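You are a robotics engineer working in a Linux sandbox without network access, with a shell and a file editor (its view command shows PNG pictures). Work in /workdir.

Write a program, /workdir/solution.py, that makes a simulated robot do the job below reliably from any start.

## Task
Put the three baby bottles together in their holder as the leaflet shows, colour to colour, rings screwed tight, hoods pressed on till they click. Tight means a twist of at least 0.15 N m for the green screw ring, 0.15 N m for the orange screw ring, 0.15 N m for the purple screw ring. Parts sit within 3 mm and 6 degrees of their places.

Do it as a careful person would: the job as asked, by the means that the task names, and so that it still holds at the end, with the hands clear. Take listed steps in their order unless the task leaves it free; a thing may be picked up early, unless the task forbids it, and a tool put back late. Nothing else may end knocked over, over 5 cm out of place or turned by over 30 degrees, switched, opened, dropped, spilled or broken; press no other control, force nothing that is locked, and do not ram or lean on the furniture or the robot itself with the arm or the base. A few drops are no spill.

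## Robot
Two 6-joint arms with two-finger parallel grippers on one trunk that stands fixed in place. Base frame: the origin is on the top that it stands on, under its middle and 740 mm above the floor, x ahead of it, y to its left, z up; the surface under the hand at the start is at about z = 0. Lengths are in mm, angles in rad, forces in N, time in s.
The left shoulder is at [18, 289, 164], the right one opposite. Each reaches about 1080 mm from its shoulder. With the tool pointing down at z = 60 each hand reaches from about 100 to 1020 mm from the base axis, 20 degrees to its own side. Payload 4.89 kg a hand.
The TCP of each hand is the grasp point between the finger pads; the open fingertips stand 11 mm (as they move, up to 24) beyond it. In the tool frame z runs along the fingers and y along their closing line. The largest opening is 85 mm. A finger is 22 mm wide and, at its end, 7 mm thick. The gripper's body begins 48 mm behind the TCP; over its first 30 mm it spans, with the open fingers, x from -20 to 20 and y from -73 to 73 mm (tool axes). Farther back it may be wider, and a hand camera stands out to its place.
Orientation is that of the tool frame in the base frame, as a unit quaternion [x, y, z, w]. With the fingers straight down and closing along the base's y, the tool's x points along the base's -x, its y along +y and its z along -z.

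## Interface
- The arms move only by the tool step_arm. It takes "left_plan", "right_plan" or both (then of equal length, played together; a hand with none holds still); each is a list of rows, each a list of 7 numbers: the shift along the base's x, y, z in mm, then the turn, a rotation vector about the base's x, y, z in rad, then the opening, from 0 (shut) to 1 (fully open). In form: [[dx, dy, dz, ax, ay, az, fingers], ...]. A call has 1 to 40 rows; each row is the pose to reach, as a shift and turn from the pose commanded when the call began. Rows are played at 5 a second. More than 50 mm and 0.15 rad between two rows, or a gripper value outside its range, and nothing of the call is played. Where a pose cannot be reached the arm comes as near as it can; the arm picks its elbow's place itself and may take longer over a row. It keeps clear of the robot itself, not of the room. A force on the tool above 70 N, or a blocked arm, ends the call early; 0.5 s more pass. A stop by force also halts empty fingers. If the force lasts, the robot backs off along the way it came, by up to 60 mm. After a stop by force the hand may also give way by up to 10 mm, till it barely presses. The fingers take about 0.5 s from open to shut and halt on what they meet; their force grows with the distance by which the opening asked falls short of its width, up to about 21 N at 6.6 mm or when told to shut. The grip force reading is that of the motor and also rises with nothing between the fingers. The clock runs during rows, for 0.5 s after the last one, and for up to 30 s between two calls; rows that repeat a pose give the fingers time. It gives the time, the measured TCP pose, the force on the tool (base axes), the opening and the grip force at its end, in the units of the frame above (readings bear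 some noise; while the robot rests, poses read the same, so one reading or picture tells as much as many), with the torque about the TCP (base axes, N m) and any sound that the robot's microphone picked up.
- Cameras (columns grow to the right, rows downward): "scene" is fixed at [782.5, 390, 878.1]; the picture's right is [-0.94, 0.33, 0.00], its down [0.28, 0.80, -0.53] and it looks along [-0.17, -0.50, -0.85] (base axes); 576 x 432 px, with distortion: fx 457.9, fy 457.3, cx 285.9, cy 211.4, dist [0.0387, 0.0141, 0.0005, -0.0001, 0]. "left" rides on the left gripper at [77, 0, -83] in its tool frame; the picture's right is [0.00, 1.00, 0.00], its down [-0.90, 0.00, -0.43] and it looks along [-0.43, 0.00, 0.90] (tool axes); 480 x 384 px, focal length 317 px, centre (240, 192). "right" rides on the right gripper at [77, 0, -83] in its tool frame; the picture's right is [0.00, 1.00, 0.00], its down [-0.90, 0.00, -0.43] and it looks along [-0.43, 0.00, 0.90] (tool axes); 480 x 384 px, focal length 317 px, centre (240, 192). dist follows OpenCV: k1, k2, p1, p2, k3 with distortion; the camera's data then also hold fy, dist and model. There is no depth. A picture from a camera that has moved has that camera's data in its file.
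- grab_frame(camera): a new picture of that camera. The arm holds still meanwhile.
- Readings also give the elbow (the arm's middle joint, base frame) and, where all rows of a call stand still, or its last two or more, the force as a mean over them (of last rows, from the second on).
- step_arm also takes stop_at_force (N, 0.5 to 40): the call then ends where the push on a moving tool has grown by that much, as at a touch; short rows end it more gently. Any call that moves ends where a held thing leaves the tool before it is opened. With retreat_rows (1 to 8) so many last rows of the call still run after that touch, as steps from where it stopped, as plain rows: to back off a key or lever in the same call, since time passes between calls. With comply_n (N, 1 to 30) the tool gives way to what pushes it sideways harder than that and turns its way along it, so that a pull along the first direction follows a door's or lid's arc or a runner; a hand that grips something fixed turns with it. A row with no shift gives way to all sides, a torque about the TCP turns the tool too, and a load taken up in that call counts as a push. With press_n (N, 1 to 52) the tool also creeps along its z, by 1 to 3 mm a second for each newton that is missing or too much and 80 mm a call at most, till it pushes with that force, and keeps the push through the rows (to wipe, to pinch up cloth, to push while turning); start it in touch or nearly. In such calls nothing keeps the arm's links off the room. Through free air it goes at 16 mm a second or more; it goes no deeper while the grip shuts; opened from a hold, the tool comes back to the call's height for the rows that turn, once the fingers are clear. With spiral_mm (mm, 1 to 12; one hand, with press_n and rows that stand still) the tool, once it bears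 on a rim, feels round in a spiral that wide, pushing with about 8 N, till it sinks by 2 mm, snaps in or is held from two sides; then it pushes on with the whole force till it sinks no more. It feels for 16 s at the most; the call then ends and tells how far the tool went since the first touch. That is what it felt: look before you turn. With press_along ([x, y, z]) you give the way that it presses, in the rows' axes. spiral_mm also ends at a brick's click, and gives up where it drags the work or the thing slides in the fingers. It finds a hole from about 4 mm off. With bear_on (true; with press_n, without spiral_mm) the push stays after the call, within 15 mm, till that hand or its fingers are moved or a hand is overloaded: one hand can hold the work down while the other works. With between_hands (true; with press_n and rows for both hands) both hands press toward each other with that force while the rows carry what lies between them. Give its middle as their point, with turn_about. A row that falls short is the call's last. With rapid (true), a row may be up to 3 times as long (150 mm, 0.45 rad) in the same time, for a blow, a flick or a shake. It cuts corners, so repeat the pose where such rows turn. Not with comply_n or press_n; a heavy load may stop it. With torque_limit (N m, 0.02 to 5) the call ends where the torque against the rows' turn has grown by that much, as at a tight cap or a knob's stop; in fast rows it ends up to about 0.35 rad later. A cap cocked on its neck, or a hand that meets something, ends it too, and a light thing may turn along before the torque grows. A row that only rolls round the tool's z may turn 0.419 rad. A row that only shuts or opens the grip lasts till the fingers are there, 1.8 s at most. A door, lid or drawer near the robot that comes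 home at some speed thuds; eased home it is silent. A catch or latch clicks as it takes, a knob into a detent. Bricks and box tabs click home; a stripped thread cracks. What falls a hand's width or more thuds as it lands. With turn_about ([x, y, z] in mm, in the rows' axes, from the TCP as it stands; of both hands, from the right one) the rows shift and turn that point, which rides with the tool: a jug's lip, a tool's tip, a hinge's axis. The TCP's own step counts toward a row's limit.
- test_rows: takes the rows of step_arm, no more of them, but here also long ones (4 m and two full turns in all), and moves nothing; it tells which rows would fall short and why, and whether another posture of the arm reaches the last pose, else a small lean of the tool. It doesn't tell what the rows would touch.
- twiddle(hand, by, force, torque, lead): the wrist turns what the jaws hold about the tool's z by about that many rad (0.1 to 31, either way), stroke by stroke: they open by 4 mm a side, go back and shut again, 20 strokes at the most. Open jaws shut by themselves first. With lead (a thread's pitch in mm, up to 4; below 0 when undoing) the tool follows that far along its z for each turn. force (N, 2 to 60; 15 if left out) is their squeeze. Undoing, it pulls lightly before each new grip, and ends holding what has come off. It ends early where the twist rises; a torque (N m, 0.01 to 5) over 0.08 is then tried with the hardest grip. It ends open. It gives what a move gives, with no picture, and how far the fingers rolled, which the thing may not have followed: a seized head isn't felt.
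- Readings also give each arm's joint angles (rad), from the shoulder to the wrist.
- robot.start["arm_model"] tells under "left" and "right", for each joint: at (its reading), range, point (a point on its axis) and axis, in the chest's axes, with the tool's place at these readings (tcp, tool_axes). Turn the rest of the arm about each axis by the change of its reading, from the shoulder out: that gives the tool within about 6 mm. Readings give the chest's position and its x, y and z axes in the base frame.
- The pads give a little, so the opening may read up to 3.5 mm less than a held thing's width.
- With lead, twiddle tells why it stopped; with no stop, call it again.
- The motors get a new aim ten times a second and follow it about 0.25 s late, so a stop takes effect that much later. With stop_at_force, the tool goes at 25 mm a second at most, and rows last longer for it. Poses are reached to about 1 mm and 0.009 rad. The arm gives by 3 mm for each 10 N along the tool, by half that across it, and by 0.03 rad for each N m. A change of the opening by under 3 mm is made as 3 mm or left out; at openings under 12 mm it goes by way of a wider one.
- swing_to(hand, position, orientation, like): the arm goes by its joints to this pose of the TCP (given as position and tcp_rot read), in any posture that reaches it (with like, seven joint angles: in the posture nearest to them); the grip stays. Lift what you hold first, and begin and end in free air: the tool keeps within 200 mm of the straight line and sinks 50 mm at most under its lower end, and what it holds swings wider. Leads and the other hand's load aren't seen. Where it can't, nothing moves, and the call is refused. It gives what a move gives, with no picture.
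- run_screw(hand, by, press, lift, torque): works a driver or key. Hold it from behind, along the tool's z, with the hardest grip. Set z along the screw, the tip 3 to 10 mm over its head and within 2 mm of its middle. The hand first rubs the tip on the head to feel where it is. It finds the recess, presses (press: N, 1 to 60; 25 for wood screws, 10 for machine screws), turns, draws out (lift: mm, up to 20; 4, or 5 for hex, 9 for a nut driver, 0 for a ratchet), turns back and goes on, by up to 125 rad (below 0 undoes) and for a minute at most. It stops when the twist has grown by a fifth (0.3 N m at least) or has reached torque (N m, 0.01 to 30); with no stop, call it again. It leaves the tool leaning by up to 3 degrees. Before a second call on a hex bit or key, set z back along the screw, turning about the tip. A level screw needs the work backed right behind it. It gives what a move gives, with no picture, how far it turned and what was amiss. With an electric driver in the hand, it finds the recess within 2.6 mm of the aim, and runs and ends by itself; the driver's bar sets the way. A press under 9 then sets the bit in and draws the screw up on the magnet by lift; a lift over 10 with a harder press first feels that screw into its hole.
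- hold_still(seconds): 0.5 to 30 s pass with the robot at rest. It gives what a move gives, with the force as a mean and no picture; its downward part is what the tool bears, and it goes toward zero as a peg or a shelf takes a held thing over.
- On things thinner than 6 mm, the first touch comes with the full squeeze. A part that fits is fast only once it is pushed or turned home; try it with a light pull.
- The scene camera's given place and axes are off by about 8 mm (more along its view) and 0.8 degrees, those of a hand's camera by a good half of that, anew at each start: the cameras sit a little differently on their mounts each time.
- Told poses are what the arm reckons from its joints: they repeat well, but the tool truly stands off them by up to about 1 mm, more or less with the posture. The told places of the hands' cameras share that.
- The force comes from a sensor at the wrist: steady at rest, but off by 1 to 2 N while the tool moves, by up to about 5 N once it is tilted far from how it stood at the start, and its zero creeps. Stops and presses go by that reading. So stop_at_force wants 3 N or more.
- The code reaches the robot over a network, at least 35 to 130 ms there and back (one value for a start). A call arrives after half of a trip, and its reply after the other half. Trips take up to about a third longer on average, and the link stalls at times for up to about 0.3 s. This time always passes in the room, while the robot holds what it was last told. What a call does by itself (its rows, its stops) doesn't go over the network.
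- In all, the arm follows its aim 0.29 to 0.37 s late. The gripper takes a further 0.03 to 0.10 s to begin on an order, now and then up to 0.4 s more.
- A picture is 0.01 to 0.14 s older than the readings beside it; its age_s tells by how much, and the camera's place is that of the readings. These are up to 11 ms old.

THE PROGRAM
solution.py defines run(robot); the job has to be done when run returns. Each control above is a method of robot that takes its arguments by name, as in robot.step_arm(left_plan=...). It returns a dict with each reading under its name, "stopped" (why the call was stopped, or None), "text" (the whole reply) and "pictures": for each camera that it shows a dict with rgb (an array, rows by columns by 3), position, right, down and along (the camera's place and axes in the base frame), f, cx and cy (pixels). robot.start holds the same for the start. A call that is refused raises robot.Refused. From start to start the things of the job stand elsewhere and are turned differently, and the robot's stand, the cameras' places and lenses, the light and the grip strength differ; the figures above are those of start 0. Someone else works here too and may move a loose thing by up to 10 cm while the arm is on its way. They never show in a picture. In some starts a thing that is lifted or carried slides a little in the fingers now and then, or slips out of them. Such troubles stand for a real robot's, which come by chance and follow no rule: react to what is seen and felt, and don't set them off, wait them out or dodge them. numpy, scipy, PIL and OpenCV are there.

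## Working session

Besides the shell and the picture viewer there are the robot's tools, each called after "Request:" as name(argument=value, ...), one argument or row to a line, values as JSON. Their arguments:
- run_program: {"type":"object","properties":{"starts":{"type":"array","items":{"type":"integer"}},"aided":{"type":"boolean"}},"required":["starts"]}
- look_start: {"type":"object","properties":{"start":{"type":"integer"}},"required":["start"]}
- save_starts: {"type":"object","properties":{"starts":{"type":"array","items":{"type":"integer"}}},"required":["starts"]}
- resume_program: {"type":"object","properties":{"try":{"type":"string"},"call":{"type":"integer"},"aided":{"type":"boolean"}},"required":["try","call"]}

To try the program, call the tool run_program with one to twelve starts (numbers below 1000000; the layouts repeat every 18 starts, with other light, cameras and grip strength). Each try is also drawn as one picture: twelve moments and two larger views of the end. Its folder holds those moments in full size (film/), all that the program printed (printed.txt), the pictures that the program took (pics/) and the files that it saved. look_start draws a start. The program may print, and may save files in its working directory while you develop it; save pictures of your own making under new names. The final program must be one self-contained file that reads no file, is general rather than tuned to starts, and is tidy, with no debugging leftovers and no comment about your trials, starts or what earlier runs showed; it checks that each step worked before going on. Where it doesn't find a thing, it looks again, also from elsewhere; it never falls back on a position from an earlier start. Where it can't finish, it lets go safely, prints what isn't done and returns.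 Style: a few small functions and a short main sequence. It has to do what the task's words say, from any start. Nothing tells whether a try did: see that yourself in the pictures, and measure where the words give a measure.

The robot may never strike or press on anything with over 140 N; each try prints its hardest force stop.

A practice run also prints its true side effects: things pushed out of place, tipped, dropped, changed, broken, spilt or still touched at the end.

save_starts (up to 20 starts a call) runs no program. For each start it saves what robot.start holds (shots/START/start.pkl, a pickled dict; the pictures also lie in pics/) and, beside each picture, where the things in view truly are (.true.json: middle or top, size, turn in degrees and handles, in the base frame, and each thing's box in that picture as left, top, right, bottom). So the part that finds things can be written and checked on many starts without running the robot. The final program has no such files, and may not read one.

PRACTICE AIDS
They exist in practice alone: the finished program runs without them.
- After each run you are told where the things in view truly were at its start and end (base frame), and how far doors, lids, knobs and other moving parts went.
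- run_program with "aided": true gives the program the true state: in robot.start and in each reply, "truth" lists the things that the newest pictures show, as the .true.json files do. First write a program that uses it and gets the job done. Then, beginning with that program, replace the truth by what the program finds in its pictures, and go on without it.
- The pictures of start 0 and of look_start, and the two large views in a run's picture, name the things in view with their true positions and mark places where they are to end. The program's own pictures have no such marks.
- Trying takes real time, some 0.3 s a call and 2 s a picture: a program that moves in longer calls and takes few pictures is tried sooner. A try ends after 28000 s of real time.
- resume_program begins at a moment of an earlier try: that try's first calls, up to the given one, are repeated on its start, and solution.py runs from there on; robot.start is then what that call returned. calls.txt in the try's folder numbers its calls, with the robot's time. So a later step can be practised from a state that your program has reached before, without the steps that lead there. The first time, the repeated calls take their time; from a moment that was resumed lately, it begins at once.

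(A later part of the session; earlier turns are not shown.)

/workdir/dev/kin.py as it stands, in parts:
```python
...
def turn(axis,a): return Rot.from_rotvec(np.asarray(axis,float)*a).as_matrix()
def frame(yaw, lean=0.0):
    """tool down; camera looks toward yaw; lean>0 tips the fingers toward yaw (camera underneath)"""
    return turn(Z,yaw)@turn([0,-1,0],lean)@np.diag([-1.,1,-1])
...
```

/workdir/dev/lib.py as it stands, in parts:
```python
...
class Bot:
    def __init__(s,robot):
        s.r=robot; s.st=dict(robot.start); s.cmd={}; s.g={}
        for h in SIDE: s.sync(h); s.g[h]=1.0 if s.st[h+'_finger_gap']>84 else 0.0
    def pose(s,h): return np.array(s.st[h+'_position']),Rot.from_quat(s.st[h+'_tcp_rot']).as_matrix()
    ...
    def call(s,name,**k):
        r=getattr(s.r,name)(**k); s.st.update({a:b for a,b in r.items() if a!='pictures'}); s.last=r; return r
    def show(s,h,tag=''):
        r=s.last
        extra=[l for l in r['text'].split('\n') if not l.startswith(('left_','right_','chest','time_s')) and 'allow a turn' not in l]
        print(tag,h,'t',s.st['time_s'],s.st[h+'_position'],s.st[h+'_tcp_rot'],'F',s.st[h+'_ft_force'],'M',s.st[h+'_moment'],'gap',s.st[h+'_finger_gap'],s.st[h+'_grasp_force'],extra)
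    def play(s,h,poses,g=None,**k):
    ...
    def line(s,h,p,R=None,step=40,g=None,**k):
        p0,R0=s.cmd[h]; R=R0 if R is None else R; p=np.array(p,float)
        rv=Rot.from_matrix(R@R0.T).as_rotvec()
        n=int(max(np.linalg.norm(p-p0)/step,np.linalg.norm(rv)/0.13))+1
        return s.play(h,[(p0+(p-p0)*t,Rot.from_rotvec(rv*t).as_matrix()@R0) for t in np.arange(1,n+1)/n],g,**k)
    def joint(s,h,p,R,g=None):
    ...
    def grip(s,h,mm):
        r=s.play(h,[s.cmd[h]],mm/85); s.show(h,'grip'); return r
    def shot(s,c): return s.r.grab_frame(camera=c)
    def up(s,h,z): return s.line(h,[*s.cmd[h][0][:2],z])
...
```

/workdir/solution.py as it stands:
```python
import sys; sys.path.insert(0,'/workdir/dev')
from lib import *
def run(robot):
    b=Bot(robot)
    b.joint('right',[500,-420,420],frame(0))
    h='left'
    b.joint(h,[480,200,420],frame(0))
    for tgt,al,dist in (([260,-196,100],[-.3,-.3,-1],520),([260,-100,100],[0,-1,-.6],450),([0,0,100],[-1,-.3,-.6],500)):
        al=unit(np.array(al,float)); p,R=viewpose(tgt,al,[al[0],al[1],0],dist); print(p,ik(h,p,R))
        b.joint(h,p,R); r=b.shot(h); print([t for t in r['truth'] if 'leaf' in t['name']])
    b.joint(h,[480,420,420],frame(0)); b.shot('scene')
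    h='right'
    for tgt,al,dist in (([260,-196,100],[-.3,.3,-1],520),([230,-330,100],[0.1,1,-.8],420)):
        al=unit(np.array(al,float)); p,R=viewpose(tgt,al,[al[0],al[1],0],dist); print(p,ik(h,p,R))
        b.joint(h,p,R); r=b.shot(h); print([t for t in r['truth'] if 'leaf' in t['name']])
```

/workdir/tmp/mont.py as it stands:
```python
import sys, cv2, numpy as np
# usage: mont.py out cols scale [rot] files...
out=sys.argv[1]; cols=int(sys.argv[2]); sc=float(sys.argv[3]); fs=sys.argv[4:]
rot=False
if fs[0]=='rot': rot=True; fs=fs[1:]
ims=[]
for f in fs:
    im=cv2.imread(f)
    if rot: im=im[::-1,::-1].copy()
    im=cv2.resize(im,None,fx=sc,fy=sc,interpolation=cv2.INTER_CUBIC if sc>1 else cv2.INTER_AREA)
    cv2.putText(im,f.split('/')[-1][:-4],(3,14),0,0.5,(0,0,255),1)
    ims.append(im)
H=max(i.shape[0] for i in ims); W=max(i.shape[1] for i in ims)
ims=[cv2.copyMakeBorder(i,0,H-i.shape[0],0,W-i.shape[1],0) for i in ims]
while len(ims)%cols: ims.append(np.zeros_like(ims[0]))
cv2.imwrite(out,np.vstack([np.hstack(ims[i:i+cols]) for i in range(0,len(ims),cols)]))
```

```bash
cd /workdir; cat runs/009_start1/solution.py; sed -n 70,82p runs/009_start1/calls.txt; grep -n -m3 -A3 'STOP' runs/009_start1/printed.txt | cut -c1-600
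```

```text
import sys; sys.path.insert(0,'/workdir/dev')
from lib import *
def run(robot):
    b=Bot(robot); h='left'; S=np.array([530.7,-33.4,0]); A=lambda z:S+[0,0,z]
    def rep(tag):
        T={t['name']:t for t in b.st['truth']}
        print(tag,b.st[h+'_position'],'F',b.st[h+'_ft_force'],'M',b.st[h+'_moment'],[(T[n]['centre'][2],T[n]['yaw']) for n in('green banded bottle','green screw ring','bottle holder')],b.last['stopped'],[l for l in b.last['text'].split('\n') if 'sound' in l or 'hear' in l])
    b.show=lambda *a:None
    def back():
        b.grip(h,62); p=b.pose(h)[0]; b.joint(h,p,frame(2.4)); b.grip(h,0)
    back()
    for k in range(13):
        p,R=b.cmd[h]
        b.play(h,[(p,turn(Z,-0.13*(i+1))@R) for i in range(3)],press_n=6); rep('turn6')
    back()
    for F in (6,6,15,15,25,25,35,35,45,45):
        p,R=b.cmd[h]
        b.play(h,[(p,R)]*5,press_n=F)
        b.play(h,[(p,turn(Z,-0.05*(i+1))@R) for i in range(8)],press_n=F); rep(f'turn{F}')
    print(b.last['text'])
70 91.2 s step_arm
71 95.5 s step_arm
72 100.1 s step_arm
73 101.9 s step_arm
74 103.2 s step_arm
75 104.5 s step_arm
76 105.8 s step_arm
77 107.2 s step_arm
78 108.5 s step_arm
79 109.8 s step_arm
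80 111.1 s step_arm
81 112.4 s step_arm
82 113.7 s step_arm
```

```bash
cd /workdir; cat > solution.py <<'E'
import sys; sys.path.insert(0,'/workdir/dev')
from lib import *
def run(robot):
    b=Bot(robot); h='left'; S=np.array([530.7,-33.4,0]); A=lambda z:S+[0,0,z]
    def rep(tag):
        T={t['name']:t for t in b.st['truth']}
        print(tag,b.st[h+'_position'],'F',b.st[h+'_ft_force'],'M',b.st[h+'_moment'],b.st[h+'_finger_gap'],[(T[n]['centre'],T[n]['yaw']) for n in('green banded bottle','green screw ring','bottle holder')],(T['green screw ring']['yaw']-T['green banded bottle']['yaw'])%360,b.last['stopped'],[l for l in b.last['text'].split('\n') if 'sound' in l or 'hear' in l])
    b.show=lambda *a:None
    b.grip(h,62); b.line(h,A(150)); b.joint(h,A(150),frame(2.4)); b.grip(h,0); rep('grip'); b.shot(h)
    for F in (6,6,6,15,15,25,25,35,35,45,45,45):
        p,R=b.cmd[h]; p=A(p[2])
        b.play(h,[(p,R)]*5,press_n=F); p=A(b.cmd[h][0][2])
        b.play(h,[(p,turn(Z,-0.05*(i+1))@R) for i in range(8)],press_n=F); rep(f'turn{F}')
    b.shot(h)
    b.call('hold_still',seconds=0.5); rep('still')
    b.grip(h,62); rep('open'); b.up(h,200); rep('up'); b.shot(h)
E
```

```text
(no output)
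```

Request:
resume_program(
  try="009_start1",
  call=86,
  aided=true,
)

```text
start 1: the program ran to its end; ended at 184 s after 35 calls; force stops 0; side effects: none; picture: runs/011_start1/film.png
truly, at the start (base frame, mm): bottle holder middle [499.0, -111.0, 19.0], turned -110.0 degrees; green banded bottle middle [651.0, 253.0, 55.0], turned -178.0 degrees; vent tube middle [670.0, 91.0, 11.0], turned 51.0 degrees; rubber teat middle [669.0, -328.0, 22.0], turned -155.0 degrees; orange banded bottle middle [665.0, -255.0, 55.0], turned 90.0 degrees; vent tube middle [613.0, 137.0, 11.0], turned 141.0 degrees; rubber teat middle [588.0, -328.0, 22.0], turned -167.0 degrees; purple banded bottle middle [666.0, -409.0, 55.0], turned -67.0 degrees; vent tube middle [573.0, 243.0, 11.0], turned -129.0 degrees; rubber teat middle [462.0, 106.0, 22.0], turned 16.0 degrees; green screw ring middle [540.0, 110.0, 11.0], turned -180.0 degrees; green bottle hood middle [495.0, 230.0, 23.0], turned 90.0 degrees; orange screw ring middle [540.0, 170.0, 11.0], turned 90.0 degrees; orange bottle hood middle [475.0, 170.0, 23.0], turned 90.0 degrees; purple screw ring middle [381.0, 117.0, 11.0], turned 121.0 degrees; purple bottle hood middle [435.0, 230.0, 23.0], turned 0.0 degrees
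truly, at the end (base frame, mm): bottle holder middle [499.0, -111.0, 19.0], turned -110.0 degrees; green banded bottle middle [531.0, -33.0, 67.0], turned -54.0 degrees; vent tube middle [670.0, 91.0, 11.0], turned 51.0 degrees; rubber teat middle [669.0, -328.0, 22.0], turned -155.0 degrees; orange banded bottle middle [665.0, -255.0, 55.0], turned 90.0 degrees; rubber teat middle [588.0, -328.0, 22.0], turned -167.0 degrees; purple banded bottle middle [666.0, -409.0, 55.0], turned -67.0 degrees; vent tube middle [573.0, 243.0, 11.0], turned -129.0 degrees; rubber teat middle [530.0, -33.0, 146.0], turned 136.0 degrees; green screw ring middle [531.0, -33.0, 122.0], turned 140.0 degrees; green bottle hood middle [495.0, 230.0, 23.0], turned 90.0 degrees; orange screw ring middle [540.0, 170.0, 11.0], turned 90.0 degrees; orange bottle hood middle [475.0, 170.0, 23.0], turned 90.0 degrees; purple screw ring middle [381.0, 117.0, 11.0], turned 121.0 degrees; purple bottle hood middle [435.0, 230.0, 23.0], turned 0.0 degrees; bottle set leaflet middle [260.0, -196.0, 133.0], turned 80.0 degrees
], 151.0), ([531.0, -33.0, 122.0], 5.0), ([499.0, -111.0, 19.0], -110.0)] 214.0 None []
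turn6 [530.5, -33.1, 148.9] F [-0.4, 0.1, 5.6] M [0.03, 0.13, 0.03] 42.5 [([531.0, -32.0, 67.0], 132.0), ([531.0, -32.0, 122.0], -18.0), ([499.0, -111.0, 19.0], -110.0)] 210.0 None []
turn15 [531.2, -33.1, 148.9] F [0.5, -0.7, 12.7] M [0.01, 0.18, 0.05] 42.5 [([531.0, -33.0, 67.0], 120.0), ([531.0, -33.0, 121.0], -41.0), ([499.0, -111.0, 19.0], -110.0)] 199.0 None []
turn15 [530.0, -33.7, 148.9] F [-0.4, -0.4, 14.9] M [0.12, 0.23, 0.07] 42.5 [([531.0, -33.0, 67.0], 98.0), ([530.0, -33.0, 121.0], -63.0), ([499.0, -111.0, 19.0], -110.0)] 199.0 None []
turn25 [531.5, -33.1, 148.6] F [-1.7, 1.8, 25.9] M [0.18, 0.14, 0.13] 42.5 [([532.0, -32.0, 67.0], 77.0), ([532.0, -32.0, 121.0], -86.0), ([499.0, -111.0, 19.0], -110.0)] 197.0 None []
turn25 [530.5, -34.2, 148.7] F [2.9, -0.8, 21.6] M [0.1, 0.12, 0.09] 42.5 [([531.0, -34.0, 67.0], 55.0), ([531.0, -34.0, 121.0], -108.0), ([499.0, -111.0, 19.0], -110.0)] 197.0 None []
turn35 [531.1, -33.3, 148.5] F [0.3, -2.5, 32.6] M [-0.18, 0.09, 0.17] 42.5 [([532.0, -33.0, 67.0], 33.0), ([532.0, -33.0, 121.0], -131.0), ([499.0, -111.0, 19.0], -110.0)] 196.0 None []
turn35 [530.7, -33.6, 148.5] F [0.1, -1.4, 36.4] M [-0.1, 0.5, 0.2] 42.5 [([531.0, -33.0, 67.0], 12.0), ([531.0, -33.0, 121.0], -153.0), ([499.0, -111.0, 19.0], -110.0)] 195.0 None []
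turn45 [530.6, -34.7, 148.3] F [-1.6, -1.7, 45.6] M [-0.16, 0.38, 0.29] 42.5 [([531.0, -34.0, 67.0], -10.0), ([531.0, -34.0, 121.0], -175.0), ([499.0, -111.0, 19.0], -110.0)] 195.0 None []
turn45 [530.2, -33.1, 148.4] F [-3.1, -5.9, 45.1] M [-0.04, 0.61, 0.33] 42.5 [([531.0, -33.0, 67.0], -31.0), ([531.0, -32.0, 121.0], 163.0), ([499.0, -111.0, 19.0], -110.0)] 194.0 None []
turn45 [531.1, -33.1, 148.4] F [-1.9, -5.1, 47.7] M [0.42, 0.8, 0.34] 42.5 [([531.0, -33.0, 67.0], -53.0), ([531.0, -32.0, 121.0], 140.0), ([499.0, -111.0, 19.0], -110.0)] 193.0 None []
still [530.2, -33.2, 148.4] F [-6.5, -3.6, 47.7] M [0.31, 0.51, 0.09] 42.5 [([531.0, -33.0, 67.0], -54.0), ([531.0, -32.0, 121.0], 140.0), ([499.0, -111.0, 19.0], -110.0)] 194.0 None []
open [530.2, -33.2, 148.7] F [0.1, -0.2, 0.7] M [0.02, 0.03, -0.01] 62.0 [([531.0, -33.0, 67.0], -54.0), ([531.0, -33.0, 122.0], 140.0), ([499.0, -111.0, 19.0], -110.0)] 194.0 None []
up [529.0, -30.0, 178.2] F [0.2, -0.1, 0.0] M [0.01, 0.03, -0.02] 62.0 [([531.0, -33.0, 67.0], -54.0), ([531.0, -33.0, 122.0], 140.0), ([499.0, -111.0, 19.0], -110.0)] 194.0 None []
```

```bash
cd /workdir; tail -8 runs/011_start1/calls.txt; cat > solution.py <<'E'
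import sys; sys.path.insert(0,'/workdir/dev')
from lib import *
def run(robot):
    b=Bot(robot); h='left'; S=np.array([530.7,-33.4,0]); A=lambda z:S+[0,0,z]
    def rep(tag):
        T={t['name']:t for t in b.st['truth']}
        print(tag,b.st[h+'_position'],'F',b.st[h+'_ft_force'],'M',b.st[h+'_moment'],b.st[h+'_finger_gap'],[(T[n]['centre'],T[n]['yaw'],T[n]['tilt']) for n in('green banded bottle','green screw ring','green bottle hood')],(T['green screw ring']['yaw']-T['green banded bottle']['yaw'])%360,b.last['stopped'],[l for l in b.last['text'].split('\n') if not l.startswith(('left_','right_','chest','time_s','left j'))])
    b.show=lambda *a:None
    b.g[h]=62/85
    b.joint(h,A(149.5),frame(0)); b.grip(h,0); rep('grip')
    p,R=b.cmd[h]; b.play(h,[(p,R)]*8,press_n=45); rep('pressed')
    for k in range(8):
        p,R=b.cmd[h]; R=turn(Z,0.02)@R if 0 else R
        b.play(h,[(A(p[2]),turn(Z,0.01*(i+1))@R) for i in range(4)],press_n=45); rep('undo')
    p,R=b.cmd[h]
    b.play(h,[(A(p[2]),turn(Z,-0.03*(i+1))@R) for i in range(30)],press_n=45,torque_limit=0.25); rep('limit')
    b.grip(h,62); b.up(h,260)
    H=np.array([495.,230,0])
    b.joint(h,H+[0,0,260],frame(0.3),g=64/85); b.line(h,H+[0,0,36]); b.grip(h,47); rep('hood grip'); b.shot(h)
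    b.up(h,260); rep('lift'); b.shot(h); b.joint(h,A(260),frame(0.3)); b.line(h,A(180)); b.shot(h); b.line(h,A(150),step=5,stop_at_force=5); rep('touch'); b.shot(h)
    b.grip(h,64); rep('open'); b.up(h,230); b.shot(h); b.grip(h,0); b.line(h,A(185),step=5,stop_at_force=5); rep('touch top'); b.shot(h)
    for F in (10,15,20,25,30,35,40,45,50):
        b.play(h,[(A(b.cmd[h][0][2]),b.cmd[h][1])]*5,press_n=F); rep(f'press{F}')
    b.up(h,230); b.grip(h,85); rep('end'); b.shot(h)
E
```

```text
114 176.1 s step_arm
115 177.8 s step_arm
116 180.2 s step_arm
117 180.2 s grab_frame
118 181.3 s hold_still
119 183.2 s step_arm
120 184.3 s step_arm
121 184.4 s grab_frame
```

Request:
resume_program(
  try="011_start1",
  call=121,
  aided=true,
)

```text
start 1: the program ran to its end; ended at 247 s after 43 calls; force stops 0; side effects: none; picture: runs/012_start1/film.png
truly, at the start (base frame, mm): bottle holder middle [499.0, -111.0, 19.0], turned -110.0 degrees; green banded bottle middle [651.0, 253.0, 55.0], turned -178.0 degrees; vent tube middle [670.0, 91.0, 11.0], turned 51.0 degrees; rubber teat middle [669.0, -328.0, 22.0], turned -155.0 degrees; orange banded bottle middle [665.0, -255.0, 55.0], turned 90.0 degrees; vent tube middle [613.0, 137.0, 11.0], turned 141.0 degrees; rubber teat middle [588.0, -328.0, 22.0], turned -167.0 degrees; purple banded bottle middle [666.0, -409.0, 55.0], turned -67.0 degrees; vent tube middle [573.0, 243.0, 11.0], turned -129.0 degrees; rubber teat middle [462.0, 106.0, 22.0], turned 16.0 degrees; green screw ring middle [540.0, 110.0, 11.0], turned -180.0 degrees; green bottle hood middle [495.0, 230.0, 23.0], turned 90.0 degrees; orange screw ring middle [540.0, 170.0, 11.0], turned 90.0 degrees; orange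 bottle hood middle [475.0, 170.0, 23.0], turned 90.0 degrees; purple screw ring middle [381.0, 117.0, 11.0], turned 121.0 degrees; purple bottle hood middle [435.0, 230.0, 23.0], turned 0.0 degrees
truly, at the end (base frame, mm): bottle holder middle [499.0, -111.0, 19.0], turned -110.0 degrees; green banded bottle middle [531.0, -33.0, 67.0], turned -41.0 degrees; vent tube middle [670.0, 91.0, 11.0], turned 51.0 degrees; rubber teat middle [669.0, -328.0, 22.0], turned -155.0 degrees; orange banded bottle middle [665.0, -255.0, 55.0], turned 90.0 degrees; rubber teat middle [588.0, -328.0, 22.0], turned -167.0 degrees; purple banded bottle middle [666.0, -409.0, 55.0], turned -67.0 degrees; vent tube middle [573.0, 243.0, 11.0], turned -129.0 degrees; rubber teat middle [530.0, -34.0, 146.0], turned 151.0 degrees; green screw ring middle [531.0, -33.0, 122.0], turned 156.0 degrees; green bottle hood middle [495.0, 231.0, 23.0], turned 90.0 degrees; orange screw ring middle [540.0, 170.0, 11.0], turned 90.0 degrees; orange bottle hood middle [475.0, 170.0, 23.0], turned 90.0 degrees; purple screw ring middle [381.0, 117.0, 11.0], turned 121.0 degrees; purple bottle hood middle [435.0, 230.0, 23.0], turned 0.0 degrees; bottle set leaflet middle [260.0, -196.0, 133.0], turned 80.0 degrees
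, 122.0], 155.0, 0), ([495.0, 231.0, 23.0], 90.0, 0)] 196.0 None []
touch top [530.8, -33.7, 187.6] F [0.3, 0.3, 1.9] M [-0.05, 0.07, -0.02] 0.0 [([530.0, -33.0, 67.0], -41.0, 0), ([530.0, -33.0, 122.0], 155.0, 0), ([495.0, 231.0, 23.0], 90.0, 0)] 196.0 stopped in row 10 (left hand): the force on the tool changed by as much as was asked; the commanded pose now lies on the row's line, as far along as the tool got ["stopped in row 10 (left hand): the force on the tool changed by as much as was asked; the commanded pose now lies on the row's line, as far along as the tool got"]
press10 [530.5, -33.2, 183.0] F [0.6, 1.2, 7.5] M [-0.09, 0.21, 0.01] 0.0 [([530.0, -33.0, 67.0], -41.0, 0), ([530.0, -33.0, 121.0], 156.0, 0), ([495.0, 231.0, 23.0], 90.0, 0)] 197.0 None []
press15 [531.0, -33.5, 182.2] F [-0.9, 1.6, 14.2] M [-0.07, 0.25, -0.01] 0.0 [([530.0, -33.0, 67.0], -41.0, 0), ([531.0, -33.0, 121.0], 156.0, 0), ([495.0, 231.0, 23.0], 90.0, 0)] 197.0 None []
press20 [531.1, -33.2, 180.9] F [-1.9, 2.2, 20.8] M [-0.01, 0.19, 0.0] 0.0 [([530.0, -33.0, 67.0], -41.0, 0), ([531.0, -33.0, 121.0], 156.0, 0), ([495.0, 231.0, 23.0], 90.0, 0)] 197.0 None []
press25 [530.5, -33.5, 180.2] F [-1.2, 3.8, 25.0] M [0.08, 0.22, -0.01] 0.0 [([530.0, -33.0, 67.0], -41.0, 0), ([530.0, -33.0, 121.0], 156.0, 0), ([495.0, 231.0, 23.0], 90.0, 0)] 197.0 None []
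press30 [530.8, -33.3, 179.4] F [-2.9, 2.6, 30.0] M [0.05, 0.27, 0.01] 0.0 [([531.0, -33.0, 67.0], -41.0, 0), ([531.0, -33.0, 121.0], 156.0, 0), ([495.0, 231.0, 23.0], 90.0, 0)] 197.0 None []
press35 [531.1, -33.7, 178.8] F [-4.5, 3.1, 35.9] M [0.13, 0.26, -0.01] 0.0 [([531.0, -33.0, 67.0], -41.0, 0), ([531.0, -33.0, 121.0], 156.0, 0), ([495.0, 231.0, 23.0], 90.0, 0)] 197.0 None []
press40 [530.8, -33.9, 178.5] F [-2.3, 4.1, 39.3] M [0.1, 0.27, -0.01] 0.0 [([531.0, -33.0, 67.0], -41.0, 0), ([531.0, -34.0, 121.0], 156.0, 0), ([495.0, 231.0, 23.0], 90.0, 0)] 197.0 None []
press45 [531.1, -33.4, 177.9] F [-4.3, 3.0, 45.9] M [0.11, 0.36, 0.0] 0.0 [([531.0, -33.0, 67.0], -41.0, 0), ([531.0, -33.0, 121.0], 156.0, 0), ([495.0, 231.0, 23.0], 90.0, 0)] 197.0 None []
press50 [530.7, -33.3, 177.7] F [-3.7, 4.6, 49.4] M [0.06, 0.33, 0.0] 0.0 [([530.0, -33.0, 67.0], -41.0, 0), ([530.0, -33.0, 121.0], 156.0, 0), ([495.0, 231.0, 23.0], 90.0, 0)] 197.0 None []
end [529.0, -32.8, 206.6] F [0.3, -0.4, 0.5] M [0.04, 0.06, -0.01] 84.8 [([531.0, -33.0, 67.0], -41.0, 0), ([531.0, -33.0, 122.0], 156.0, 0), ([495.0, 231.0, 23.0], 90.0, 0)] 197.0 None []
```

```bash
cd /workdir; cut -c1-330 runs/012_start1/printed.txt | head -22; python tmp/mont.py tmp/a.png 4 0.9 runs/012_start1/pics/*.png
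```

```text
grip [531.5, -33.4, 150.0] F [1.0, 0.0, 1.0] M [0.0, 0.14, 0.0] 41.5 [([531.0, -33.0, 67.0], -54.0, 0), ([531.0, -32.0, 122.0], 140.0, 0), ([495.0, 230.0, 23.0], 90.0, 0)] 194.0 None []
pressed [532.3, -34.0, 148.6] F [-5.3, 6.0, 44.2] M [0.29, 0.34, 0.05] 41.5 [([532.0, -33.0, 67.0], -54.0, 0), ([532.0, -33.0, 121.0], 139.0, 0), ([495.0, 230.0, 23.0], 90.0, 0)] 193.0 None []
undo [532.0, -33.7, 148.4] F [-0.7, 1.4, 45.6] M [0.2, 0.15, -0.23] 41.5 [([532.0, -33.0, 67.0], -53.0, 0), ([532.0, -33.0, 121.0], 140.0, 0), ([495.0, 230.0, 23.0], 90.0, 0)] 193.0 None []
undo [531.9, -33.6, 148.4] F [1.3, 3.2, 45.3] M [0.3, 0.17, -0.23] 41.5 [([532.0, -33.0, 67.0], -51.0, 0), ([532.0, -33.0, 121.0], 143.0, 0), ([495.0, 230.0, 23.0], 90.0, 0)] 194.0 None []
undo [531.5, -33.4, 148.3] F [4.1, 2.7, 44.7] M [0.37, 0.04, -0.18] 41.5 [([531.0, -33.0, 67.0], -49.0, 0), ([531.0, -33.0, 121.0], 145.0, 0), ([495.0, 230.0, 23.0], 90.0, 0)] 194.0 None []
undo [531.1, -33.0, 148.3] F [5.8, 1.8, 45.4] M [0.32, 0.08, -0.24] 41.5 [([531.0, -32.0, 67.0], -47.0, 0), ([531.0, -32.0, 121.0], 147.0, 0), ([495.0, 230.0, 23.0], 90.0, 0)] 194.0 None []
undo [530.6, -33.1, 148.2] F [8.2, 3.7, 44.2] M [0.29, 0.13, -0.25] 41.5 [([531.0, -32.0, 67.0], -46.0, 0), ([530.0, -32.0, 121.0], 149.0, 0), ([495.0, 230.0, 23.0], 90.0, 0)] 195.0 None []
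undo [530.5, -33.0, 148.1] F [5.7, 2.1, 45.4] M [0.45, 0.1, -0.23] 41.5 [([530.0, -32.0, 67.0], -44.0, 0), ([530.0, -32.0, 121.0], 152.0, 0), ([495.0, 230.0, 23.0], 90.0, 0)] 196.0 None []
undo [530.4, -33.2, 148.1] F [4.1, 4.9, 44.9] M [0.38, 0.28, -0.24] 41.5 [([530.0, -33.0, 67.0], -42.0, 0), ([530.0, -33.0, 121.0], 154.0, 0), ([495.0, 230.0, 23.0], 90.0, 0)] 196.0 None []
undo [530.5, -33.4, 148.1] F [3.2, 3.8, 45.8] M [0.53, 0.19, -0.21] 41.5 [([530.0, -33.0, 67.0], -41.0, 0), ([530.0, -33.0, 121.0], 156.0, 0), ([495.0, 230.0, 23.0], 90.0, 0)] 197.0 None []
limit [530.5, -33.8, 148.6] F [0.6, 0.8, 2.0] M [0.01, 0.26, -0.02] 41.5 [([530.0, -33.0, 67.0], -41.0, 0), ([530.0, -33.0, 122.0], 156.0, 0), ([495.0, 230.0, 23.0], 90.0, 0)] 197.0 stopped in row 3 (left hand): the torque grew by the amount asked; the commanded pose is now the measured one ['stopped in row 3 (left hand): the to
hood grip [494.9, 230.1, 35.1] F [1.3, -0.1, 0.2] M [0.01, 0.2, -0.01] 48.8 [([530.0, -33.0, 67.0], -41.0, 0), ([530.0, -33.0, 122.0], 155.0, 0), ([495.0, 230.0, 23.0], 90.0, 0)] 196.0 stopped in row 1 (left hand): the held thing left the tool; the commanded pose is now the measured one ['stopped in row 1 (left hand): the held t
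lift [494.3, 229.9, 260.4] F [0.8, 0.0, 0.4] M [-0.03, 0.12, -0.02] 48.8 [([530.0, -33.0, 67.0], -41.0, 0), ([530.0, -33.0, 122.0], 155.0, 0), ([495.0, 231.0, 23.0], 90.0, 0)] 196.0 None []
touch [530.3, -33.5, 150.3] F [0.6, 0.2, 0.1] M [-0.05, 0.08, 0.0] 48.8 [([530.0, -33.0, 67.0], -41.0, 0), ([530.0, -33.0, 122.0], 155.0, 0), ([495.0, 231.0, 23.0], 90.0, 0)] 196.0 None []
open [530.3, -33.5, 150.0] F [0.4, -0.3, 0.5] M [0.05, 0.05, 0.0] 64.0 [([530.0, -33.0, 67.0], -41.0, 0), ([530.0, -33.0, 122.0], 155.0, 0), ([495.0, 231.0, 23.0], 90.0, 0)] 196.0 None []
touch top [530.8, -33.7, 187.6] F [0.3, 0.3, 1.9] M [-0.05, 0.07, -0.02] 0.0 [([530.0, -33.0, 67.0], -41.0, 0), ([530.0, -33.0, 122.0], 155.0, 0), ([495.0, 231.0, 23.0], 90.0, 0)] 196.0 stopped in row 10 (left hand): the force on the tool changed by as much as was asked; the commanded pose now lies on the row's line, as far alon
press10 [530.5, -33.2, 183.0] F [0.6, 1.2, 7.5] M [-0.09, 0.21, 0.01] 0.0 [([530.0, -33.0, 67.0], -41.0, 0), ([530.0, -33.0, 121.0], 156.0, 0), ([495.0, 231.0, 23.0], 90.0, 0)] 197.0 None []
press15 [531.0, -33.5, 182.2] F [-0.9, 1.6, 14.2] M [-0.07, 0.25, -0.01] 0.0 [([530.0, -33.0, 67.0], -41.0, 0), ([531.0, -33.0, 121.0], 156.0, 0), ([495.0, 231.0, 23.0], 90.0, 0)] 197.0 None []
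press20 [531.1, -33.2, 180.9] F [-1.9, 2.2, 20.8] M [-0.01, 0.19, 0.0] 0.0 [([530.0, -33.0, 67.0], -41.0, 0), ([531.0, -33.0, 121.0], 156.0, 0), ([495.0, 231.0, 23.0], 90.0, 0)] 197.0 None []
press25 [530.5, -33.5, 180.2] F [-1.2, 3.8, 25.0] M [0.08, 0.22, -0.01] 0.0 [([530.0, -33.0, 67.0], -41.0, 0), ([530.0, -33.0, 121.0], 156.0, 0), ([495.0, 231.0, 23.0], 90.0, 0)] 197.0 None []
press30 [530.8, -33.3, 179.4] F [-2.9, 2.6, 30.0] M [0.05, 0.27, 0.01] 0.0 [([531.0, -33.0, 67.0], -41.0, 0), ([531.0, -33.0, 121.0], 156.0, 0), ([495.0, 231.0, 23.0], 90.0, 0)] 197.0 None []
press35 [531.1, -33.7, 178.8] F [-4.5, 3.1, 35.9] M [0.13, 0.26, -0.01] 0.0 [([531.0, -33.0, 67.0], -41.0, 0), ([531.0, -33.0, 121.0], 156.0, 0), ([495.0, 231.0, 23.0], 90.0, 0)] 197.0 None []
```

View /workdir/tmp/a.png

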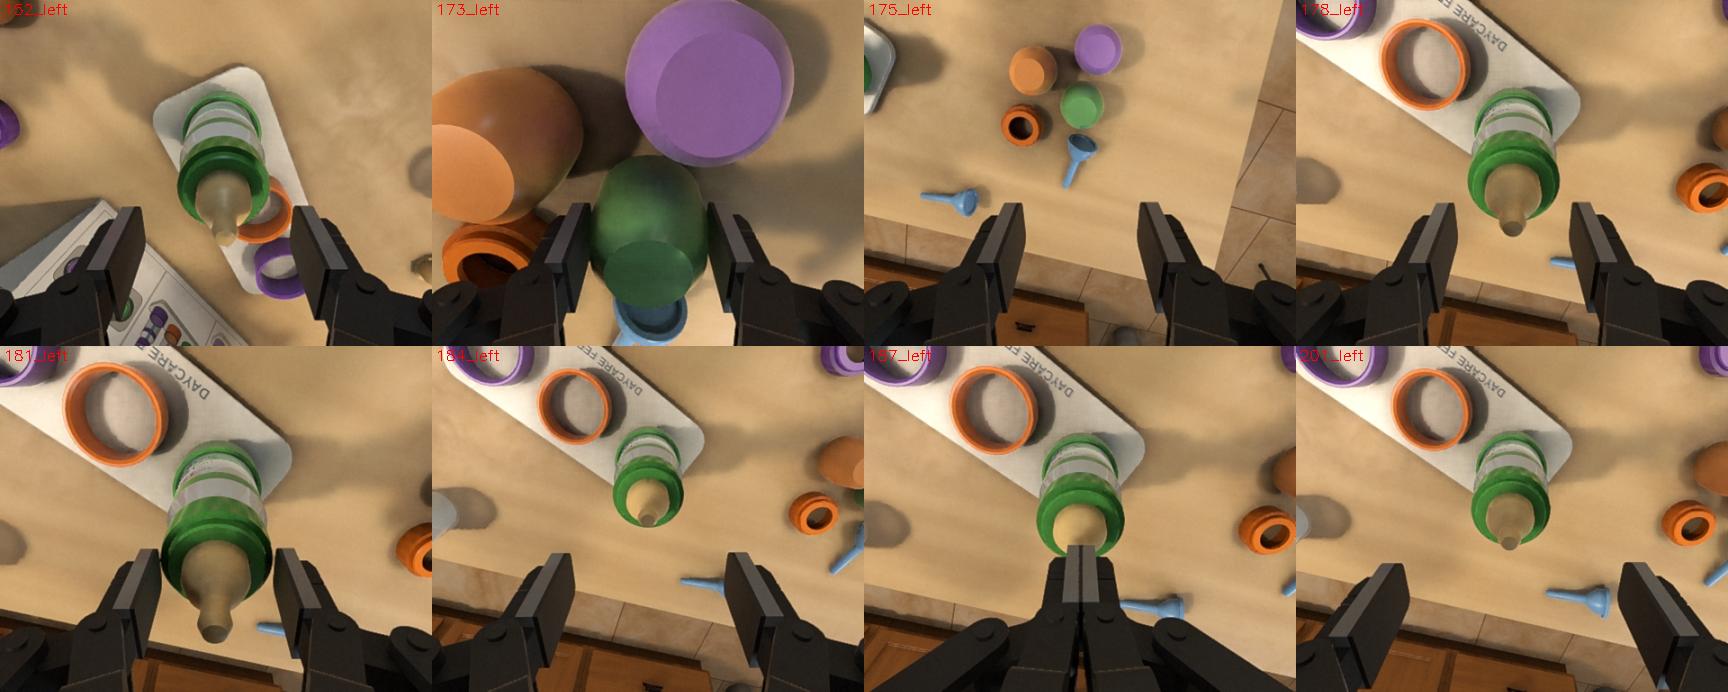

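```bash
cd /workdir; cat > solution.py <<'E'
import sys; sys.path.insert(0,'/workdir/dev')
from lib import *
def run(robot):
    b=Bot(robot); h='left'; S=np.array([530.7,-33.4,0]); A=lambda z:S+[0,0,z]
    def rep(tag):
        T={t['name']:t for t in b.st['truth']}
        print(tag,b.st[h+'_position'],'F',b.st[h+'_ft_force'],b.st[h+'_finger_gap'],b.st[h+'_grasp_force'],[(T[n]['centre'],T[n]['tilt']) for n in('green screw ring','green bottle hood')],(T['green screw ring']['yaw']-T['green banded bottle']['yaw'])%360,[l[:90] for l in b.last['text'].split('\n') if not l.startswith(('left_','right_','chest','time_s','left j'))])
    b.show=lambda *a:None
    b.g[h]=62/85
    b.up(h,260)
    H=np.array([495.,230,0])
    b.joint(h,H+[0,0,260],frame(0.3),g=62/85); b.line(h,H+[0,0,30]); b.grip(h,43); rep('hood grip'); b.shot(h)
    b.up(h,260); rep('lift'); b.shot(h); b.joint(h,A(260),frame(0.3)); b.line(h,A(180)); b.shot(h); b.line(h,A(150),step=5,stop_at_force=5); rep('touch'); b.shot(h)
    b.grip(h,64); rep('open'); b.up(h,230); b.shot(h); b.grip(h,0); b.line(h,A(185),step=5,stop_at_force=5); rep('touch top'); b.shot(h)
    for F in (10,15,20,25,30,35,40,45,50):
        b.play(h,[(A(b.cmd[h][0][2]),b.cmd[h][1])]*5,press_n=F); rep(f'press{F}')
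    b.up(h,230); b.grip(h,85); rep('end'); b.shot(h)
E
```

```text
(no output)
```

Request:
resume_program(
  try="011_start1",
  call=121,
  aided=true,
)

```text
start 1: the program ran to its end; ended at 226 s after 30 calls; force stops 0; side effects: none; picture: runs/013_start1/film.png
truly, at the start (base frame, mm): bottle holder middle [499.0, -111.0, 19.0], turned -110.0 degrees; green banded bottle middle [651.0, 253.0, 55.0], turned -178.0 degrees; vent tube middle [670.0, 91.0, 11.0], turned 51.0 degrees; rubber teat middle [669.0, -328.0, 22.0], turned -155.0 degrees; orange banded bottle middle [665.0, -255.0, 55.0], turned 90.0 degrees; vent tube middle [613.0, 137.0, 11.0], turned 141.0 degrees; rubber teat middle [588.0, -328.0, 22.0], turned -167.0 degrees; purple banded bottle middle [666.0, -409.0, 55.0], turned -67.0 degrees; vent tube middle [573.0, 243.0, 11.0], turned -129.0 degrees; rubber teat middle [462.0, 106.0, 22.0], turned 16.0 degrees; green screw ring middle [540.0, 110.0, 11.0], turned -180.0 degrees; green bottle hood middle [495.0, 230.0, 23.0], turned 90.0 degrees; orange screw ring middle [540.0, 170.0, 11.0], turned 90.0 degrees; orange bottle hood middle [475.0, 170.0, 23.0], turned 90.0 degrees; purple screw ring middle [381.0, 117.0, 11.0], turned 121.0 degrees; purple bottle hood middle [435.0, 230.0, 23.0], turned 0.0 degrees
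truly, at the end (base frame, mm): bottle holder middle [499.0, -111.0, 19.0], turned -110.0 degrees; green banded bottle middle [532.0, -33.0, 67.0], turned -54.0 degrees; vent tube middle [670.0, 91.0, 11.0], turned 51.0 degrees; rubber teat middle [669.0, -328.0, 22.0], turned -155.0 degrees; orange banded bottle middle [665.0, -255.0, 55.0], turned 90.0 degrees; rubber teat middle [588.0, -328.0, 22.0], turned -167.0 degrees; purple banded bottle middle [666.0, -409.0, 55.0], turned -67.0 degrees; vent tube middle [573.0, 243.0, 11.0], turned -129.0 degrees; green screw ring middle [532.0, -33.0, 122.0], turned 140.0 degrees; green bottle hood middle [532.0, -33.0, 150.0], turned 90.0 degrees; orange screw ring middle [540.0, 170.0, 11.0], turned 90.0 degrees; orange bottle hood middle [475.0, 170.0, 23.0], turned 90.0 degrees; purple screw ring middle [381.0, 117.0, 11.0], turned 121.0 degrees; purple bottle hood middle [435.0, 230.0, 23.0], turned 0.0 degrees; bottle set leaflet middle [260.0, -196.0, 133.0], turned 80.0 degrees
hood grip [494.9, 230.5, 30.1] F [0.3, 0.4, 0.5] 46.0 11.8 [([531.0, -33.0, 122.0], 0), ([495.0, 231.0, 23.0], 0)] 194.0 []
lift [494.9, 230.0, 260.5] F [1.1, -0.3, -0.2] 46.0 12.3 [([531.0, -33.0, 122.0], 0), ([495.0, 230.0, 253.0], 0)] 194.0 []
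touch [531.4, -33.3, 157.9] F [0.7, -0.1, 1.5] 48.8 24.4 [([531.0, -33.0, 122.0], 0), ([531.0, -33.0, 151.0], 0)] 194.0 ['stopped in row 7 (left hand): the force on the tool changed by as much as was asked; the c']
open [531.4, -33.3, 157.9] F [1.1, -0.1, 0.4] 63.5 0.0 [([531.0, -33.0, 122.0], 0), ([531.0, -33.0, 151.0], 0)] 194.0 []
touch top [531.1, -33.8, 198.0] F [0.9, 0.4, 2.3] 0.0 33.1 [([531.0, -33.0, 122.0], 0), ([531.0, -33.0, 151.0], 0)] 194.0 ['stopped in row 10 (left hand): the force on the tool changed by as much as was asked; the ']
press10 [530.8, -33.7, 197.1] F [0.9, 0.2, 10.2] 0.0 32.7 [([531.0, -33.0, 121.0], 0), ([531.0, -33.0, 151.0], 0)] 194.0 []
press15 [530.8, -33.5, 196.9] F [0.8, 0.2, 14.4] 0.0 33.3 [([531.0, -33.0, 121.0], 0), ([531.0, -33.0, 151.0], 0)] 194.0 []
press20 [531.1, -33.5, 196.7] F [-0.2, 0.5, 20.8] 0.0 33.5 [([531.0, -33.0, 121.0], 0), ([532.0, -33.0, 150.0], 0)] 194.0 []
press25 [530.8, -33.1, 196.6] F [0.7, -0.7, 23.9] 0.0 32.8 [([531.0, -33.0, 121.0], 0), ([532.0, -32.0, 150.0], 0)] 194.0 []
press30 [530.7, -33.5, 196.2] F [-0.2, 0.2, 30.9] 0.0 32.8 [([531.0, -33.0, 122.0], 0), ([531.0, -33.0, 150.0], 0)] 194.0 ['heard: snap']
press35 [530.8, -33.5, 196.1] F [-0.9, 0.5, 35.1] 0.0 33.8 [([532.0, -33.0, 122.0], 0), ([532.0, -33.0, 150.0], 0)] 194.0 []
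press40 [531.1, -33.6, 196.1] F [-1.8, 0.9, 39.5] 0.0 33.0 [([532.0, -33.0, 122.0], 0), ([532.0, -33.0, 150.0], 0)] 194.0 []
press45 [530.8, -33.7, 196.1] F [0.4, 1.7, 45.2] 0.0 33.2 [([532.0, -33.0, 122.0], 0), ([532.0, -33.0, 150.0], 0)] 194.0 []
press50 [531.0, -33.5, 196.1] F [-1.3, 0.4, 49.4] 0.0 32.6 [([532.0, -33.0, 122.0], 0), ([532.0, -33.0, 150.0], 0)] 194.0 []
end [529.0, -31.8, 205.1] F [1.3, 0.1, 0.4] 84.8 0.0 [([532.0, -33.0, 122.0], 0), ([532.0, -33.0, 150.0], 0)] 194.0 []
```

```bash
cd /workdir; cut -c1-330 runs/013_start1/printed.txt | head -22; python tmp/mont.py tmp/a.png 4 0.9 runs/013_start1/pics/*.png
```

```text
hood grip [494.9, 230.5, 30.1] F [0.3, 0.4, 0.5] 46.0 11.8 [([531.0, -33.0, 122.0], 0), ([495.0, 231.0, 23.0], 0)] 194.0 []
lift [494.9, 230.0, 260.5] F [1.1, -0.3, -0.2] 46.0 12.3 [([531.0, -33.0, 122.0], 0), ([495.0, 230.0, 253.0], 0)] 194.0 []
touch [531.4, -33.3, 157.9] F [0.7, -0.1, 1.5] 48.8 24.4 [([531.0, -33.0, 122.0], 0), ([531.0, -33.0, 151.0], 0)] 194.0 ['stopped in row 7 (left hand): the force on the tool changed by as much as was asked; the c']
open [531.4, -33.3, 157.9] F [1.1, -0.1, 0.4] 63.5 0.0 [([531.0, -33.0, 122.0], 0), ([531.0, -33.0, 151.0], 0)] 194.0 []
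touch top [531.1, -33.8, 198.0] F [0.9, 0.4, 2.3] 0.0 33.1 [([531.0, -33.0, 122.0], 0), ([531.0, -33.0, 151.0], 0)] 194.0 ['stopped in row 10 (left hand): the force on the tool changed by as much as was asked; the ']
press10 [530.8, -33.7, 197.1] F [0.9, 0.2, 10.2] 0.0 32.7 [([531.0, -33.0, 121.0], 0), ([531.0, -33.0, 151.0], 0)] 194.0 []
press15 [530.8, -33.5, 196.9] F [0.8, 0.2, 14.4] 0.0 33.3 [([531.0, -33.0, 121.0], 0), ([531.0, -33.0, 151.0], 0)] 194.0 []
press20 [531.1, -33.5, 196.7] F [-0.2, 0.5, 20.8] 0.0 33.5 [([531.0, -33.0, 121.0], 0), ([532.0, -33.0, 150.0], 0)] 194.0 []
press25 [530.8, -33.1, 196.6] F [0.7, -0.7, 23.9] 0.0 32.8 [([531.0, -33.0, 121.0], 0), ([532.0, -32.0, 150.0], 0)] 194.0 []
press30 [530.7, -33.5, 196.2] F [-0.2, 0.2, 30.9] 0.0 32.8 [([531.0, -33.0, 122.0], 0), ([531.0, -33.0, 150.0], 0)] 194.0 ['heard: snap']
press35 [530.8, -33.5, 196.1] F [-0.9, 0.5, 35.1] 0.0 33.8 [([532.0, -33.0, 122.0], 0), ([532.0, -33.0, 150.0], 0)] 194.0 []
press40 [531.1, -33.6, 196.1] F [-1.8, 0.9, 39.5] 0.0 33.0 [([532.0, -33.0, 122.0], 0), ([532.0, -33.0, 150.0], 0)] 194.0 []
press45 [530.8, -33.7, 196.1] F [0.4, 1.7, 45.2] 0.0 33.2 [([532.0, -33.0, 122.0], 0), ([532.0, -33.0, 150.0], 0)] 194.0 []
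press50 [531.0, -33.5, 196.1] F [-1.3, 0.4, 49.4] 0.0 32.6 [([532.0, -33.0, 122.0], 0), ([532.0, -33.0, 150.0], 0)] 194.0 []
end [529.0, -31.8, 205.1] F [1.3, 0.1, 0.4] 84.8 0.0 [([532.0, -33.0, 122.0], 0), ([532.0, -33.0, 150.0], 0)] 194.0 []
```

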